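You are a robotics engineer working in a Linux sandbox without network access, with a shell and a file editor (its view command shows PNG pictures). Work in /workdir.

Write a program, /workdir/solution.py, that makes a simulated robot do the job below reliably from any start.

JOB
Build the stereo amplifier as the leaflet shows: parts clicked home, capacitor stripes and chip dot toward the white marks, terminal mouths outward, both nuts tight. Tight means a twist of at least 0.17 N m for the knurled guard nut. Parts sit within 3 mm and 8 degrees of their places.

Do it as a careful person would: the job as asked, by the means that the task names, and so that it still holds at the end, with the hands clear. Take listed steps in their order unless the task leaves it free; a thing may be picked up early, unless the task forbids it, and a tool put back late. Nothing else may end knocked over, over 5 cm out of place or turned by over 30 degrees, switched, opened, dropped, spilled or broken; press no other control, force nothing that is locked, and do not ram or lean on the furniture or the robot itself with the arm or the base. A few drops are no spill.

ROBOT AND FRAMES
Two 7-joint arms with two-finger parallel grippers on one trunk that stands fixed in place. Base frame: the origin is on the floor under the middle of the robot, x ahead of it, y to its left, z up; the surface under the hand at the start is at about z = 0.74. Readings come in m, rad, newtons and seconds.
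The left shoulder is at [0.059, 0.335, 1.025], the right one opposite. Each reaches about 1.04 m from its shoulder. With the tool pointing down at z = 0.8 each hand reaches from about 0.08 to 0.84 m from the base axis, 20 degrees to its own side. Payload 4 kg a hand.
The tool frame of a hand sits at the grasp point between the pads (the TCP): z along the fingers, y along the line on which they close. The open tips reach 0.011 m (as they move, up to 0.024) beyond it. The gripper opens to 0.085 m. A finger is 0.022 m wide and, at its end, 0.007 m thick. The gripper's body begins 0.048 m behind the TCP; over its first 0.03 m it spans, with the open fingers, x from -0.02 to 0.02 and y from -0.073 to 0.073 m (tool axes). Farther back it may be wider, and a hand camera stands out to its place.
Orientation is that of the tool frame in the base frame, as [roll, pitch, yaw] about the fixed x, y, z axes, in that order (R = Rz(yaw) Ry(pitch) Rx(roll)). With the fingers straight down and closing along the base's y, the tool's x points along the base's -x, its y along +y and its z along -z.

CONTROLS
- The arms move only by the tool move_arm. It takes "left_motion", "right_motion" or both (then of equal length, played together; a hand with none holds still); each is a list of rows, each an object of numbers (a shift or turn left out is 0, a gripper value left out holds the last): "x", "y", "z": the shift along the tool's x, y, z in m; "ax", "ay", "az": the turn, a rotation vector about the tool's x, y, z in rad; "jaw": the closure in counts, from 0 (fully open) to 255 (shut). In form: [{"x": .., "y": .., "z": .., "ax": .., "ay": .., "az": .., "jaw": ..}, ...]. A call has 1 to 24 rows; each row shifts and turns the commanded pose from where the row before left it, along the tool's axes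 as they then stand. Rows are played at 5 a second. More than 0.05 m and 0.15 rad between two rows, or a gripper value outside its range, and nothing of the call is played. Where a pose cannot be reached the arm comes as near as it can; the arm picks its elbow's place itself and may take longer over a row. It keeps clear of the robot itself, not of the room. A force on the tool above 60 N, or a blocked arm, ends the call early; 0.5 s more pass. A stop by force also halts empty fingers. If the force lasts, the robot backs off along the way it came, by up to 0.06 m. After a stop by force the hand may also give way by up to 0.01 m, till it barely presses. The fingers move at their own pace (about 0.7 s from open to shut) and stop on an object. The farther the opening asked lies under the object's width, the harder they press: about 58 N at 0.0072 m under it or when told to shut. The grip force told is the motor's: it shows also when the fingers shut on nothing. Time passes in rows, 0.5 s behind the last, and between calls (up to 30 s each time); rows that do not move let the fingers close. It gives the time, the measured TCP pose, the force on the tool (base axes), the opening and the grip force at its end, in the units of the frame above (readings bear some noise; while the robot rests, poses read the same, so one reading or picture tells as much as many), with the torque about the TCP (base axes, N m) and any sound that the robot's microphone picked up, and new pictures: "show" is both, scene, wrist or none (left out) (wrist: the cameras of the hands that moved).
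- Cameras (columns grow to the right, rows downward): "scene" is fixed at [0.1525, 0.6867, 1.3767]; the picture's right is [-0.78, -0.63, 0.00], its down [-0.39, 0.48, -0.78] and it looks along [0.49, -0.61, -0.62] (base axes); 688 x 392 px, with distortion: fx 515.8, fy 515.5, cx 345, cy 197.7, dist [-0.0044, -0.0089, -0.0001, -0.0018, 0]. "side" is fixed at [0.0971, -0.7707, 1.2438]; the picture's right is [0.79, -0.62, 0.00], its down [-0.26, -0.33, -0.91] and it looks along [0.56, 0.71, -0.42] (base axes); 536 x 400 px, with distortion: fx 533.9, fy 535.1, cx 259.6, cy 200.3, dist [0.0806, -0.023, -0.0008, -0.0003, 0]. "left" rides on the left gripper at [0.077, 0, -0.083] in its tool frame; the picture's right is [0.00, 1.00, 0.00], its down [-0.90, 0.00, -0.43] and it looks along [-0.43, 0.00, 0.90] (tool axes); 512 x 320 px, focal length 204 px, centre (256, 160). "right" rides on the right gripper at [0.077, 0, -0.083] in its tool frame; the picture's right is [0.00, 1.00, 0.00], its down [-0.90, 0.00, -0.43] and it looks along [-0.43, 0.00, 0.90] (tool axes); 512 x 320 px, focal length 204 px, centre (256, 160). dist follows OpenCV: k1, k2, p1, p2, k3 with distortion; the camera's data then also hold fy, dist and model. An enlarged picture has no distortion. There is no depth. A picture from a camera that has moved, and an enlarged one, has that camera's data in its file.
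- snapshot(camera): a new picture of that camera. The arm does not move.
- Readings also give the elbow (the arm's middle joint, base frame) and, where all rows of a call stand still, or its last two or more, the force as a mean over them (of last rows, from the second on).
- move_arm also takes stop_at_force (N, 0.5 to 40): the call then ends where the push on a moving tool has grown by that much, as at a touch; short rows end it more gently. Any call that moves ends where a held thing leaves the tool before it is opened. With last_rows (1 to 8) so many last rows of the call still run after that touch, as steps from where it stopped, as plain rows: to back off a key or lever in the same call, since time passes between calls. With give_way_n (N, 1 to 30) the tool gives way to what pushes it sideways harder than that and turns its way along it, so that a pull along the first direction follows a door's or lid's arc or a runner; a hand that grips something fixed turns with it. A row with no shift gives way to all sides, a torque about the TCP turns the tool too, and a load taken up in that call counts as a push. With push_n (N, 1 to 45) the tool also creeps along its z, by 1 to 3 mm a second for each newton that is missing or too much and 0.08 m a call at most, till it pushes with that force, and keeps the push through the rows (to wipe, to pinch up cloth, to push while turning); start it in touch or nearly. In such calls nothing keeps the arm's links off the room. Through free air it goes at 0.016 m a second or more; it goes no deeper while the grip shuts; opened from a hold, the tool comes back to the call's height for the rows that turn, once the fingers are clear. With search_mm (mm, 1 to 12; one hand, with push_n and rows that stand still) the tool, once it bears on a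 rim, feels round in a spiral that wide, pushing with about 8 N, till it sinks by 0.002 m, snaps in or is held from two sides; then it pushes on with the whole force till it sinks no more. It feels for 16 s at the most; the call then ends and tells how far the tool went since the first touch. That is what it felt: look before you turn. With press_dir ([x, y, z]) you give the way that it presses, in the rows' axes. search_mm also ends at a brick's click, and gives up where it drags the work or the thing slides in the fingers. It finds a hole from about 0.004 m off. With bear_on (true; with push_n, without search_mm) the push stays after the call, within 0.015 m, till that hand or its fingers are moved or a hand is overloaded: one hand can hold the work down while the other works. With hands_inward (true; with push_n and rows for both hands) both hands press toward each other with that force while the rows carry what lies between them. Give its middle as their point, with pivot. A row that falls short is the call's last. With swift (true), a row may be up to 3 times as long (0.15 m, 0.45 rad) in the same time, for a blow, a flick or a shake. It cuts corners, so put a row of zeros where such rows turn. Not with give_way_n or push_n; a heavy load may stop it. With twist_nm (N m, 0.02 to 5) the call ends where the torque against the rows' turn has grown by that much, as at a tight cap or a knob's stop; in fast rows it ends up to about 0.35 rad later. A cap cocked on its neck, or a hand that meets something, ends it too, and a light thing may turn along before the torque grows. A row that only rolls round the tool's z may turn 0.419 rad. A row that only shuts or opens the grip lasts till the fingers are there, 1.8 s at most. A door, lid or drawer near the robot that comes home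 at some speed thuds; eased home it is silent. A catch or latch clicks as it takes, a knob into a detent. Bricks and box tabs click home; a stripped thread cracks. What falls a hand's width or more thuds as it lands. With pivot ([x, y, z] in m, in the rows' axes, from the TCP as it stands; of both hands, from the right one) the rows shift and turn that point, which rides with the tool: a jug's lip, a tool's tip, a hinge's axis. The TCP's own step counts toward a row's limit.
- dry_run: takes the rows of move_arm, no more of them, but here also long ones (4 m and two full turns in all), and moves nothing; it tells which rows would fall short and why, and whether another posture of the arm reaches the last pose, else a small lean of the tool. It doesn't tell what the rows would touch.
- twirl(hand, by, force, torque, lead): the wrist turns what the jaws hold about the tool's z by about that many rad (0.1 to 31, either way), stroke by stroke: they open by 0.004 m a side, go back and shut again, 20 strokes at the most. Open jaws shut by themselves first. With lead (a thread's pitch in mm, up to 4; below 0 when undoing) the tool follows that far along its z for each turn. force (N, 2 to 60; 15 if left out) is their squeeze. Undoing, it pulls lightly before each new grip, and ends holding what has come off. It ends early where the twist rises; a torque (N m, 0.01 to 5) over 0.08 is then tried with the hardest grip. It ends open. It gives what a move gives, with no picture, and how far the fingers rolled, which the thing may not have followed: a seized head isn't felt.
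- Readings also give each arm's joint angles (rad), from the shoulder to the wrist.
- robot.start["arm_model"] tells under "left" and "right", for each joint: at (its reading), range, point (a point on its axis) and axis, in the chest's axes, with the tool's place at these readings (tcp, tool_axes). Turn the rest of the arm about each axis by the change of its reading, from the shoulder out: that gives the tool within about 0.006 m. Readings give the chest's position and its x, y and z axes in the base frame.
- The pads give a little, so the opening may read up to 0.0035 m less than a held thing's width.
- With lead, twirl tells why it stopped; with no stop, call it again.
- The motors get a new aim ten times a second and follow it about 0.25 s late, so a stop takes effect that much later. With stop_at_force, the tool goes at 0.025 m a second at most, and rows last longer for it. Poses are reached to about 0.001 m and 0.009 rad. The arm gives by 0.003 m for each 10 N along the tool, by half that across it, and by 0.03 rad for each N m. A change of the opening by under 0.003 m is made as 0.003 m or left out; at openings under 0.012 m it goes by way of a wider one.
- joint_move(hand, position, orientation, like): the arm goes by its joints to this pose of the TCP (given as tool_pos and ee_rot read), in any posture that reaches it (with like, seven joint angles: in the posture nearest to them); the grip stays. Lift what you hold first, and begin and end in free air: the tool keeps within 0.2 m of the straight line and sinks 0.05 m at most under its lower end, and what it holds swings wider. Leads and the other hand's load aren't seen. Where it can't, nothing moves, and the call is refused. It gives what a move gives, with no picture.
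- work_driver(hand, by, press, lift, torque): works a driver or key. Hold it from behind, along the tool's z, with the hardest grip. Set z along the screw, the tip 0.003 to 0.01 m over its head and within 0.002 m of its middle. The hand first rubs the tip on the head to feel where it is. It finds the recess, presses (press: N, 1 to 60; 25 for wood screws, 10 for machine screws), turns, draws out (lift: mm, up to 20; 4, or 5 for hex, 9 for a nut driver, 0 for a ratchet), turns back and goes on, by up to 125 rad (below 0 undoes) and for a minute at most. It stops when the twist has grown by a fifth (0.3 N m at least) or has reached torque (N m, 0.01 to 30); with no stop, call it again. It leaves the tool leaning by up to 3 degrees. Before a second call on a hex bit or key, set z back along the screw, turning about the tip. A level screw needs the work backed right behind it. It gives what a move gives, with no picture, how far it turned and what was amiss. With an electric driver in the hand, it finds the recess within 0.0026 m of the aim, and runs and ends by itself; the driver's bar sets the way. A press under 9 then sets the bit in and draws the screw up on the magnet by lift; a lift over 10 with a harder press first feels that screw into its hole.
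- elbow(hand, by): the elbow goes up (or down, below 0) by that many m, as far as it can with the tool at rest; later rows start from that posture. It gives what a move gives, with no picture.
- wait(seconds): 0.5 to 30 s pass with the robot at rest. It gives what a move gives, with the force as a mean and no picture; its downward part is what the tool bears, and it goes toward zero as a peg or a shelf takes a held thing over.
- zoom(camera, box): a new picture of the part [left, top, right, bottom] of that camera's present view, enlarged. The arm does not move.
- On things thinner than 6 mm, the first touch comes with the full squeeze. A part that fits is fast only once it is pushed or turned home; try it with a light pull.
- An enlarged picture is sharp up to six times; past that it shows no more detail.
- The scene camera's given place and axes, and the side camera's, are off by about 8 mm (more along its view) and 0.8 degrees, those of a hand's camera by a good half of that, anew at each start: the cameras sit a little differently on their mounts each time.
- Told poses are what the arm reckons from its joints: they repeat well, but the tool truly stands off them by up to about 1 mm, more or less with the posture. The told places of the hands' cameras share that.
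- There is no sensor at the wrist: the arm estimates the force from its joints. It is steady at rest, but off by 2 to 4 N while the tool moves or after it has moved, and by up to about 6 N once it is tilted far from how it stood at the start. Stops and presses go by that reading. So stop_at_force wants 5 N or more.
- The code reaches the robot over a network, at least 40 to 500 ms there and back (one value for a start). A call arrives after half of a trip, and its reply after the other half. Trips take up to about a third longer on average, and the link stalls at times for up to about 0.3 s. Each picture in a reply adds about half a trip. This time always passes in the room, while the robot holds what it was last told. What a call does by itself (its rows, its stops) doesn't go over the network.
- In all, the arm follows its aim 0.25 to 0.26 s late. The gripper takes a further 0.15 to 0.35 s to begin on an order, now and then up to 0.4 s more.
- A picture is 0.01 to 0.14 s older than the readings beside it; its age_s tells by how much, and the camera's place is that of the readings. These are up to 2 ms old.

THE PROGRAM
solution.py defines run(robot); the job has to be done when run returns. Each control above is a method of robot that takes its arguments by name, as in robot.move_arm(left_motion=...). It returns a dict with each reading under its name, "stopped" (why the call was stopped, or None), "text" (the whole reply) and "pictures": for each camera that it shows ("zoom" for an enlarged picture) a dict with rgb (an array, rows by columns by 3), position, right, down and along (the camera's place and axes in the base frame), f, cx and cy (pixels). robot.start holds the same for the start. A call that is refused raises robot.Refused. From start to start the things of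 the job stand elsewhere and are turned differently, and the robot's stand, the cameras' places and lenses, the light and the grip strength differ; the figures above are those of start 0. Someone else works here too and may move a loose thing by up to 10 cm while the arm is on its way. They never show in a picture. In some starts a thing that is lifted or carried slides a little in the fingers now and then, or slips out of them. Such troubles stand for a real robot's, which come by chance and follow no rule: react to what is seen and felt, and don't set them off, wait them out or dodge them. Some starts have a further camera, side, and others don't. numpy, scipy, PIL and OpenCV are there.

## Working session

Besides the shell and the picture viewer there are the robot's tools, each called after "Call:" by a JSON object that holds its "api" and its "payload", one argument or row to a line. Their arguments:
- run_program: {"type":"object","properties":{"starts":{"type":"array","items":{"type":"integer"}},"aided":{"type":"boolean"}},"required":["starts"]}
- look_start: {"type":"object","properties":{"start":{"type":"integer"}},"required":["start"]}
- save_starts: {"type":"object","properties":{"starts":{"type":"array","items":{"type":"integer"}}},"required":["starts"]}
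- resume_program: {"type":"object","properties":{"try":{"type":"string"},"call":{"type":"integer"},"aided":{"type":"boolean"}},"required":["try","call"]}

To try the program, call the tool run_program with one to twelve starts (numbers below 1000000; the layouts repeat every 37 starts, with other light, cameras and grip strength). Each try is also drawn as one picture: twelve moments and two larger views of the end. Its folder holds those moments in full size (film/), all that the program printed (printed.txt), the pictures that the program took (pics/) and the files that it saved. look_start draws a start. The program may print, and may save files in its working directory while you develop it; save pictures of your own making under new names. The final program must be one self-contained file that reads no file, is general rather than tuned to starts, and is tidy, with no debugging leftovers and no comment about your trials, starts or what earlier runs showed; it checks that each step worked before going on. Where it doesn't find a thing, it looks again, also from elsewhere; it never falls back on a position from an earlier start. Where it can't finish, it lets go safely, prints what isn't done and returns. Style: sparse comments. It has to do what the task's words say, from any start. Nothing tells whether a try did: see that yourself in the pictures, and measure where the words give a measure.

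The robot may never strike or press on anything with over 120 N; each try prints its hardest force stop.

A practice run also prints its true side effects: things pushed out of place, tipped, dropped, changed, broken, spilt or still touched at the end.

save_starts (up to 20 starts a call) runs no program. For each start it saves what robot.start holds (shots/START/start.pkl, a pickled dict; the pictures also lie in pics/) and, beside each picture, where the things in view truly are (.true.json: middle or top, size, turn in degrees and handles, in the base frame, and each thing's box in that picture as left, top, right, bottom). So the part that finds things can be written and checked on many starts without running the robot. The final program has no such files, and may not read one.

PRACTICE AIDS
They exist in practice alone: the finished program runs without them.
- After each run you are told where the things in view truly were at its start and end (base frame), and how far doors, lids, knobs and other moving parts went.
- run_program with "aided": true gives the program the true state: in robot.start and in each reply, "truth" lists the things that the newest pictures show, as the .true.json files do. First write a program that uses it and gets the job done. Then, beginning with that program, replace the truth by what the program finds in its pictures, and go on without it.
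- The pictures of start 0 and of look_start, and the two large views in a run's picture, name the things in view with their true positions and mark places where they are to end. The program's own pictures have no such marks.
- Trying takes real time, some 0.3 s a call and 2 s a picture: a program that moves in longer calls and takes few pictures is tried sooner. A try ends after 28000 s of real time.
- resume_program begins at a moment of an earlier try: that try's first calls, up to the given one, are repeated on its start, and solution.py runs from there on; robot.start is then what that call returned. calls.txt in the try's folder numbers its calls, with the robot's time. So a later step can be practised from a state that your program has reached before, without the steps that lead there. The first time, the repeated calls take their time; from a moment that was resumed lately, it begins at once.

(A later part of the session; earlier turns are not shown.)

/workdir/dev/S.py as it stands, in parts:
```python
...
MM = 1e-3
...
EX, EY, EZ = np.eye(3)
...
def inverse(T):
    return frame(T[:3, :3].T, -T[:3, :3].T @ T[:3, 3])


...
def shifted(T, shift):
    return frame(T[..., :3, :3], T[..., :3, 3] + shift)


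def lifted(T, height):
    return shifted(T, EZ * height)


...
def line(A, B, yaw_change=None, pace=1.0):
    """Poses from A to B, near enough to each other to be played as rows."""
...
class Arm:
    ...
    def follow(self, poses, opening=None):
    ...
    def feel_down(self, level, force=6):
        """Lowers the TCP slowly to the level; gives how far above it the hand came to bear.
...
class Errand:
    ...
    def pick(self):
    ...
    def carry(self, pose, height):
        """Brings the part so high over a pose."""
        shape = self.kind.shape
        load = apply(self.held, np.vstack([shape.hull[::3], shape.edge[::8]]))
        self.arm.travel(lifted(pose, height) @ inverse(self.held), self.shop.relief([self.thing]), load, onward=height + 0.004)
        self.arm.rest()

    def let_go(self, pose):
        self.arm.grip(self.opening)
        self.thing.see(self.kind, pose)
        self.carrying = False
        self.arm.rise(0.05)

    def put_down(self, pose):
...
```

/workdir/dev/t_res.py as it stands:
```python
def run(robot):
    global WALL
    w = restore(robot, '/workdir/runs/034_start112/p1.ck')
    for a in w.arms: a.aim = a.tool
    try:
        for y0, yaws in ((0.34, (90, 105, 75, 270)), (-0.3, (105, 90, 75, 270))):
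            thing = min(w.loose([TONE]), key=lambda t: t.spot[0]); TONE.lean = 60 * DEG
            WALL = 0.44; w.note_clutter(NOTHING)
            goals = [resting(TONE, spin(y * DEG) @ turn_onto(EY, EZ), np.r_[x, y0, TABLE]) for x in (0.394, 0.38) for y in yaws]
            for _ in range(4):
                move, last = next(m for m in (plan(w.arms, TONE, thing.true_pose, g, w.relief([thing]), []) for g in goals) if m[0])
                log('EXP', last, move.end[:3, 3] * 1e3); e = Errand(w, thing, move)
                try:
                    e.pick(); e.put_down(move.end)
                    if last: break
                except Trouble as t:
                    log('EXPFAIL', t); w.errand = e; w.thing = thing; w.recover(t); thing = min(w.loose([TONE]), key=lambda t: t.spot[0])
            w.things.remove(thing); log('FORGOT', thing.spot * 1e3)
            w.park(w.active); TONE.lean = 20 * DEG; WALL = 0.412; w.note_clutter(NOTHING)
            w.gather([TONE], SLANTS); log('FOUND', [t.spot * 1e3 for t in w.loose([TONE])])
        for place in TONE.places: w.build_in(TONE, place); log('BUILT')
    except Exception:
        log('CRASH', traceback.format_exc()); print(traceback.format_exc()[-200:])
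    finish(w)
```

```bash
cd /workdir; grep -v "  go \|went \|feel\|  push\|doubles\|down \|ground\|grip " runs/035_start112/log.txt | cut -c1-170 | head -120
```

```text
[278] EXP False [-196.1   47.4  -17.5]
[287] sight sight_001 0.71 46.90 [0.  1.  0.1] [ 0.1 -0.  -2.7]
[299] hand hand_001 0.80 0.80 0 [-0.1  0.1  0.1] 0.16 20.80
[299] UNWIND left [ 1.6  1.2  0.5  1.4 -1.6 -0.4  0.7] -0.45
[307] unwound [-0.9  0.7 -1.7  1.7 -2.5 -1.5  2.8] 0.93 2
[322] unwound [-0.5  0.2 -0.7  1.7 -3.  -1.3 -1.7] 0.18 2
[322] unwound [-0.5  0.2 -0.7  1.7 -3.  -1.3 -1.7] 0.18 2
[328] hand hand_002 0.81 0.81 0 [ 0. -0.  0.] 0.13 20.80
[333] put [ 0.  -0.2  0.7] [-1.  -1.9  1.5]
[335] EXP True [385.7 340.  -17.5]
[335] UNWIND left [ 0.7  0.8 -0.6  1.8 -2.3 -1.2 -2.8] 0.41
[344] unwound [-0.6  0.2 -0.8  1.7  0.1  1.3  1.4] 0.18 0.34
[347] sight sight_002 0.73 26.45 [ 1.7  0.5 -0.1] [ 0.2 -0.4  0. ]
[356] hand hand_003 0.79 0.79 0 [-0.1  0.1  0.4] 0.50 19.20
[357] UNWIND left [-0.5  1.  -0.9  1.9  0.1  0.7  1.8] 0.72
[363] unwound [-0.6  0.2 -0.8  1.7  0.2  1.3  1.4] 0.20 0.36
[364] EXPFAIL the left hand finds no way
[370] hand hand_004 0.77 0.77 0 [-0.  0. -0.] 0.17 19.20
[376] put [ 2.  -0.6  0.3] [-1.4 -2.4  1.9]
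[378] EXP True [385.7 340.  -17.5]
[380] sight sight_003 0.75 28.41 [ 0.6 -0.3 -0.1] [0.2 0.1 0. ]
[393] hand hand_005 0.79 0.79 0 [-0.5  0.1  0.1] 0.39 19.20
[394] UNWIND left [-0.5  1.  -0.9  1.9  0.1  0.7  1.8] 0.75
[398] unwound [-0.6  0.2 -0.8  1.7  0.2  1.3  1.4] 0.19 0.36
[399] EXPFAIL the left hand finds no way
[404] hand hand_006 0.77 0.77 0 [-0.  0. -0.] 0.11 19.20
[409] put [ 0.3 -0.3  0.6] [-0.9 -3.2 -0.6]
[411] EXP True [385.7 340.  -17.5]
[412] sight sight_004 0.77 29.95 [ 0.5  0.  -0.1] [0.3 0.1 0. ]
[423] hand hand_007 0.82 0.82 0 [-0.2  0.1 -0. ] 0.14 19.20
[424] UNWIND left [-0.5  1.  -0.9  1.9  0.1  0.7  1.8] 0.75
[429] unwound [-0.6  0.2 -0.8  1.7  0.2  1.3  1.4] 0.19 0.36
[430] EXPFAIL the left hand finds no way
[437] hand hand_008 0.79 0.79 0 [ 0.  0. -0.] 0.09 19.20
[441] put [ 0.9 -1.3  1. ] [-0.2 -4.2  0.7]
[443] FORGOT [-196.5   37.5  -16.4]
[445] search ['tone knob'] None
[447] sv [-0.1  0.4 -0. ] 0.89 sv_001
[450] sv [-0.2  0.1 -0. ] 0.89 sv_002
[453] sv [ 0.1  0.4 -0. ] 0.86 sv_003
[456] sv [ 0.2  0.2 -0. ] 0.40 sv_004
[459] sv [ 0.1  0.5 -0. ] 0.18 sv_005
[462] sv [-0.2  0.  -0. ] 0.17 sv_006
[465] sv [ 0.2  0.  -0. ] 0.11 sv_007
[467] sv [-0.1  0.3 -0. ] 0.04 sv_008
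[470] sv [-0.1  0.5 -0. ] 0.03 sv_009
[473] sv [ 0.3  0.3 -0. ] 0.03 sv_010
[477] sv [-0.1 -0.2 -0. ] 0.97 sv_011
[484] sv [ 0.2 -0.3 -0. ] 0.72 sv_012
[487] sv [ 0.  -0.4 -0. ] 0.56 sv_013
[489] sv [-0.2 -0.4 -0. ] 0.14 sv_014
[492] sv [-0.3 -0.2 -0. ] 0.14 sv_015
[496] sv [ 0.2 -0.1 -0. ] 0.16 sv_016
[499] exam [-196.   37.  -16.] close_001 tone knob 0.71 31.50 25.20
[503] exam [-196.    36.9  -17.2] close_002 tone knob 0.74 36.37 31.94
[503] FOUND [array([  49.2, -267. ,  -10.9]), array([-196.2,   36.5,  -17.2])]
[504] EXP False [-194.5   33.8  -17.5]
[507] sight sight_005 0.70 31.38 [-0.2 -0.6 -0.1] [-0.   0.2 -0. ]
[517] hand hand_009 0.71 0.71 0 [-0.2 -0.   0.6] -0.06 20.80
[524] hand hand_010 0.72 0.72 0 [-0. -0.  0.] -0.07 20.80
[530] put [-0.2 -0.1 -0.5] [0.1 0.2 0.1]
[532] EXP True [ 386.  -302.2  -17.5]
[537] sight sight_006 0.68 21.78 [ 0.3  1.6 -0. ] [-0.1  0.2  0. ]
[551] hand hand_011 0.57 0.71 11 [-1.7  0.1  1.3] 2.59 19.50
[555] EXPFAIL the right hand finds no way
[560] hand hand_012 0.84 0.84 0 [-0.  0. -0.] 0.41 19.50
[563] put [ 0.7 -0.1 -1.4] [-0.9 -0.8  6.2]
[565] EXP True [ 386.  -302.2  -17.5]
[567] sight sight_007 0.71 24.06 [0.5 1.  0. ] [-0.   0.3  0. ]
[580] hand hand_013 0.61 0.62 3 [-2.7 -0.2  2.1] -0.08 19.50
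[581] EXPFAIL the right hand finds no way
[587] hand hand_014 0.65 0.65 0 [ 0. -0. -0.] 0.15 19.50
[592] put [ 0.   0.  -2.7] [2.3 0.8 4.4]
[594] EXP True [ 386.  -302.2  -17.5]
[595] sight sight_008 0.57 13.84 [-0.7  0.8  0. ] [-0.  -0.9  0. ]
[595] EXPFAIL the tone knob isn't where it was
[597] search ['tone knob'] [-0.2  0.  -0. ]
[599] sv [-0.2 -0.  -0. ] 0.42 sv_017
[601] sv [-0.2  0.1 -0. ] 0.35 sv_018
[603] exam [-199.6   39.6  -16. ] close_003 tone knob 0.77 55.39 41.38
[608] exam [-199.3   40.1  -17.9] close_004 tone knob 0.75 47.77 28.48
[608] FORGOT [-199.4   39.8  -17.5]
[611] search ['tone knob'] None
[614] sv [-0.1 -0.3 -0. ] 0.98 sv_019
[617] sv [-0.2 -0.1 -0. ] 0.82 sv_020
[621] sv [ 0.2 -0.3 -0. ] 0.72 sv_021
[623] sv [ 0.1 -0.4 -0. ] 0.47 sv_022
[626] sv [ 0.2 -0.1 -0. ] 0.23 sv_023
[628] sv [-0.  -0.1 -0. ] 0.12 sv_024
[631] sv [-0.3 -0.  -0. ] 0.08 sv_025
[634] sv [-0.2  0.2 -0. ] 0.92 sv_026
[640] sv [ 0.1  0.4 -0. ] 0.89 sv_027
[643] sv [-0.1  0.4 -0. ] 0.66 sv_028
[646] sv [ 0.2  0.2 -0. ] 0.45 sv_029
[649] sv [-0.1  0.1 -0. ] 0.14 sv_030
[652] sv [ 0.2  0.1 -0. ] 0.09 sv_031
[655] sv [ 0.1  0.5 -0. ] 0.10 sv_032
[659] exam [-199.2   38.4  -16. ] close_005 tone knob 0.71 30.26 29.26
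[663] exam [-199.8   39.5  -17.2] close_006 tone knob 0.72 35.12 26.37
[663] FOUND [array([  49.2, -267. ,  -10.9]), array([-199.9,   39.7,  -17.2])]
[664] == PLAN tone knob right -40 50 4.71 False [-199.9   39.7  -17.2] [-200.   40.  -28.]
[672] sight sight_009 0.70 45.20 [ 1.  -0.5  0.1] [ 0.4 -0.2  0. ]
[685] hand hand_015 0.65 0.70 8 [-0.  -0.1  0. ] 4.60 20.80
[696] hand hand_016 0.84 0.84 0 [-0.2 -0.   0.1] -0.03 20.80
[701] put [-0.3  0.   1.7] [-0.1 -0.8  1.6]
[703] == PLAN tone knob right 0 0 2.30 True [-200.3   40.1  -18. ] [-50.   75.    6.5]
[703] UNWIND right [ 1.6  1.3  0.8  1.  -0.1  1.5 -2.1] -0.77
[710] unwound [-0.5  0.2 -0.7  1.7  0.1  1.3  1.4] 0.19 0.34
[713] sight sight_010 0.82 60.81 [-1.4  0.5  0. ] [-0.   0.1 -3.1]
[723] hand hand_017 0.81 0.81 0 [ 0.1 -0.1  0.9] -0.05 20.80
[731] hand hand_018 0.67 0.67 0 [-0.  -0.   0.1] 0.11 20.80
[731] board 0.76 503 [ 0.4 -0.4  0.5] [ 0.   0.1 -0.1] 0.00
[741] touch [-0.3 -0.7  8.4] rim 10.50 [ 0.6 -0.6  0.2]
[767] searched True [-0.4 -1.6  0.2]
[777] HEARD right heard: snap
[782] pushed True [-0.4 -1.7 -1.1]
[784] BUILT
[785] == PLAN tone knob right 0 0 2.30 True [  49.2 -267.   -10.9] [-50.   25.    6.5]
[788] sight sight_011 0.84 62.49 [-0.2 -1.   0.1] [-0.  -0.1 -2.4]
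[803] hand hand_019 0.82 0.82 0 [-0.3 -0.1  0.3] 0.02 20.80
```

```bash
cd /workdir/dev; python3 - <<'E'
s=open('t_res.py').read()
s=s.replace("e.pick(); e.put_down(move.end)\n","""e.pick()
                    if last:
                        e.carry(shifted(move.end, -0.045 * EX), 0.03); g = move.end @ inverse(e.held)
                        e.arm.follow(line(e.arm.aim, lifted(g, 0.02))); e.arm.feel_down(g[2, 3] - 4 * MM); e.let_go(e.arm.tool @ e.held)
                        e.arm.follow(line(e.arm.aim, shifted(e.arm.aim, -0.08 * EX)))
                    else: e.put_down(move.end)
""").replace("for y0, yaws in ((0.34, (90, 105, 75, 270)), (-0.3, (105, 90, 75, 270))):","for y0, yaws in ((0.34, (90, 105, 75, 270)), (-0.3, (105, 90, 75, 270))):")
open('t_res.py','w').write(s)
E
python3 build.py t_log.py t_res.py
```

```text
final: lines 2403 long []
```

Call:
{"api": "resume_program", "payload": {
  "try": "034_start112",
  "call": 988
}}

```text
start 112: the program ran to its end; ended at 2234 s after 453 calls; force stops 0; side effects: none; picture: runs/036_start112/film.png
truly, at the start (base frame, m): amplifier chassis middle [0.571, 0.1, 0.787], turned -90.0 degrees; spacer sleeve middle [0.555, -0.109, 0.769], turned 170.0 degrees; spacer sleeve middle [0.65, -0.179, 0.769], turned 150.0 degrees; heat sink middle [0.831, 0.466, 0.751], turned -180.0 degrees; guard plate middle [0.706, 0.1, 0.762], turned -90.0 degrees; amplifier chip middle [0.758, 0.37, 0.746], turned 120.0 degrees; relay middle [0.827, 0.339, 0.748], turned 30.0 degrees; blade fuse middle [0.468, 0.357, 0.747], turned -53.0 degrees; smoothing capacitor middle [0.655, 0.534, 0.751], turned 12.0 degrees; output choke middle [0.504, 0.515, 0.747], turned -143.0 degrees; terminal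 block middle [0.739, -0.24, 0.755], turned -36.0 degrees; small tone knob middle [0.482, -0.339, 0.748], turned -1.0 degrees; knurled guard nut middle [0.733, -0.342, 0.746], turned 104.0 degrees; smoothing capacitor middle [0.517, 0.385, 0.759], turned -152.0 degrees; output choke middle [0.721, 0.312, 0.755], turned -149.0 degrees; terminal block middle [0.381, -0.049, 0.747], turned 131.0 degrees
truly, at the end (base frame, m): amplifier chassis middle [0.571, 0.1, 0.787], turned -90.0 degrees; spacer sleeve middle [0.555, -0.109, 0.769], turned 170.0 degrees; spacer sleeve middle [0.65, -0.179, 0.769], turned 150.0 degrees; heat sink middle [0.831, 0.466, 0.751], turned -180.0 degrees; guard plate middle [0.706, 0.1, 0.762], turned -90.0 degrees; amplifier chip middle [0.758, 0.37, 0.746], turned 120.0 degrees; relay middle [0.571, 0.055, 0.778], turned -90.0 degrees; blade fuse middle [0.468, 0.358, 0.747], turned -53.0 degrees; smoothing capacitor middle [0.655, 0.534, 0.751], turned 12.0 degrees; output choke middle [0.504, 0.515, 0.747], turned -143.0 degrees; terminal block middle [0.739, -0.24, 0.755], turned -36.0 degrees; small tone knob middle [0.521, 0.129, 0.783], turned -148.0 degrees; knurled guard nut middle [0.733, -0.342, 0.746], turned 104.0 degrees; smoothing capacitor middle [0.517, 0.385, 0.759], turned -152.0 degrees; output choke middle [0.721, 0.312, 0.755], turned -149.0 degrees; terminal block middle [0.381, -0.049, 0.747], turned 131.0 degrees
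doubts []
```

```bash
cd /workdir; grep -v "  go \|went \|feel\|  push\|doubles\|down \|ground\|grip \|unwound\|UNWIND\| sv " runs/036_start112/log.txt | cut -c1-170 | head -120
```

```text
[3] EXP False [-196.1   47.4  -17.5]
[11] sight sight_001 0.71 48.29 [0.1 0.8 0. ] [ 0.1 -0.1 -1.8]
[20] hand hand_001 0.80 0.80 0 [ 0.2  0.1 -0.1] 0.33 20.80
[40] hand hand_002 0.79 0.79 0 [ 0. -0.  0.] 0.20 20.80
[46] put [-1.1  0.   0.6] [-1.8 -2.8  0.3]
[47] EXP True [385.7 340.  -17.5]
[50] sight sight_002 0.74 26.84 [ 1.8  0.3 -0. ] [ 0.  -0.4  0. ]
[63] hand hand_003 0.78 0.78 0 [0.  0.1 0. ] 0.21 19.20
[84] FORGOT [394.1 341.2 -17.1]
[87] search ['tone knob'] None
[139] exam [398.8 341.3 -16. ] close_001 tone knob 0.79 35.00 20.50
[144] exam [394.8 341.  -17.4] close_002 tone knob 0.77 39.28 34.26
[144] FOUND [array([  49.2, -267. ,  -10.9]), array([395.2, 341. , -18.1])]
[148] EXP False [-194.5   33.8  -17.5]
[155] sight sight_003 0.86 65.82 [ 0.4  0.3 -0. ] [ 0.2 -0.  -3.1]
[172] hand hand_004 0.84 0.84 0 [-0.4 -0.1 -0.2] 0.48 20.80
[180] hand hand_005 0.82 0.82 0 [-0.  0.  0.] 0.03 20.80
[184] put [1.1 0.4 0.6] [-0.8  0.5  1.7]
[186] EXP True [ 386.  -302.2  -17.5]
[189] sight sight_004 0.77 30.43 [-1.7 -0.5 -0.2] [ 0.4  0.5 -0. ]
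[200] hand hand_006 0.62 0.70 8 [-0.5 -0.2  0.5] 4.50 19.50
[215] FORGOT [ 396.  -298.   -17.5]
[219] search ['tone knob'] None
[269] exam [ 397.9 -299.4  -16. ] close_003 tone knob 0.78 43.45 34.71
[272] exam [ 396.5 -300.1  -18. ] close_004 tone knob 0.74 36.40 36.40
[272] FOUND [array([395.2, 341. , -18.1]), array([ 395.7, -300. ,  -17.4])]
[274] DRAG tone knob [395.2 341.  -18.1] [-70.   0.   0.]
[292] TROUBLE Gone the tone knob has been drawn out [309.5 346.2   3.9]
[294] search ['tone knob'] [ 0.4  0.3 -0. ]
[299] exam [376.1 341.4 -16. ] close_005 tone knob 0.78 57.15 26.46
[303] exam [376.4 341.2 -19.3] close_006 tone knob 0.78 57.57 26.58
[303] == PLAN tone knob left -40 -40 3.86 False [376.2 341.1 -19.3] [-200.   40.  -28.]
[309] sight sight_005 0.77 55.56 [ 0.4 -0.6  0. ] [-0.1  0.  -0.3]
[320] hand hand_007 0.72 0.72 0 [-0.   0.1 -0.1] 0.02 20.30
[333] hand hand_008 0.65 0.65 0 [ 0.   0.  -0.1] -0.20 20.30
[338] put [ 1.8 -1.8  1.1] [-3.2 -1.9 -1.4]
[340] == PLAN tone knob right 0 0 2.30 True [-198.3   38.2  -18.6] [-50.   75.    6.5]
[345] sight sight_006 0.77 53.58 [ 0.5 -1.7  0.1] [-0.   0.  -1.6]
[353] hand hand_009 0.82 0.82 0 [ 0.1 -0.1  0.6] -0.03 20.30
[358] hand hand_010 0.70 0.70 0 [ 0.  -0.   0.1] 0.17 20.30
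[358] board 0.76 504 [ 0.6 -0.4  0.5] [ 0.1  0.1 -0.1] 0.00
[368] touch [-0.4 -0.9  0.6] rim 10.50 [ 1.  -0.7  0.6]
[375] HEARD right heard: snap
[378] pushed True [-0.2 -1.4 -0.9]
[380] BUILT
[383] DRAG tone knob [ 395.7 -300.   -17.4] [-60.6  35.    0. ]
[400] TROUBLE Gone the tone knob has been drawn out [ 317.2 -274.2   -8.4]
[401] search ['tone knob'] [ 0.4 -0.3 -0. ]
[415] exam [ 378.6 -291.7  -16. ] close_007 tone knob 0.77 55.59 28.71
[418] exam [ 378.1 -290.5  -19.3] close_008 tone knob 0.81 60.97 30.95
[419] == PLAN tone knob right -40 -40 3.71 False [ 378.4 -290.5  -19.3] [-200.   40.  -28.]
[423] sight sight_007 0.83 65.19 [ 0.5  0.8 -0. ] [-0.1 -0.1  0.5]
[432] hand hand_011 0.70 0.70 0 [-0.2 -0.1  0.5] 0.18 20.80
[447] hand hand_012 0.70 0.70 0 [-0.  0.  0.] 0.16 20.80
[452] put [0.2 0.5 1.1] [ 1.3 -0.5  0.4]
[453] == PLAN tone knob right 0 0 2.30 True [-199.8   40.5  -18.6] [-50.   25.    6.5]
[457] sight sight_008 0.77 49.88 [-0.3 -0.3  0.1] [-0.  -0.  -4.2]
[466] hand hand_013 0.81 0.81 0 [-0.2 -0.1  0.5] 0.20 20.80
[472] hand hand_014 0.68 0.68 0 [-0.  -0.   0.1] 0.10 20.80
[472] board 0.76 461 [ 0.6 -0.6  0.3] [ 0.1  0.  -0. ] 0.00
[480] touch [-0.1  0.2  9.1] rim 10.50 [0.  0.8 2.5]
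[503] searched True [ 0.1 -0.7  0.7]
[514] pushed False [ 0.2 -0.2  0.7]
[518] board 0.86 457 [ 0.5 -0.2  0.4] [ 0.1 -0.  -0.1] 0.00
[518] seated seated_001 0.75 48.16 [0.2 0.  1.5] [-0.4  0.3 -0. ] True
[527] press right [-0.  -0.2  1.6]
[534] HEARD right heard: snap
[538] pressed True [-0.  -0.4  0.7]
[539] BUILT
[539] DOUBTS []
[545] END
```

```bash
cd /workdir/dev; python3 build.py final; python3 lint.py; wc -l ../solution.py; ls /workdir
```

```text
final: lines 2403 long []
unused globals ['run']
unused methods []
unused attrs []
long lines [] lines 2403
2403 ../solution.py
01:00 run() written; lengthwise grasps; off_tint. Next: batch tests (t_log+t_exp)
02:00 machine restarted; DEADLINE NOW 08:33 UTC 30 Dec
dev
pics
runs
shots
solution.py
src
src_027
src_032
start0
```

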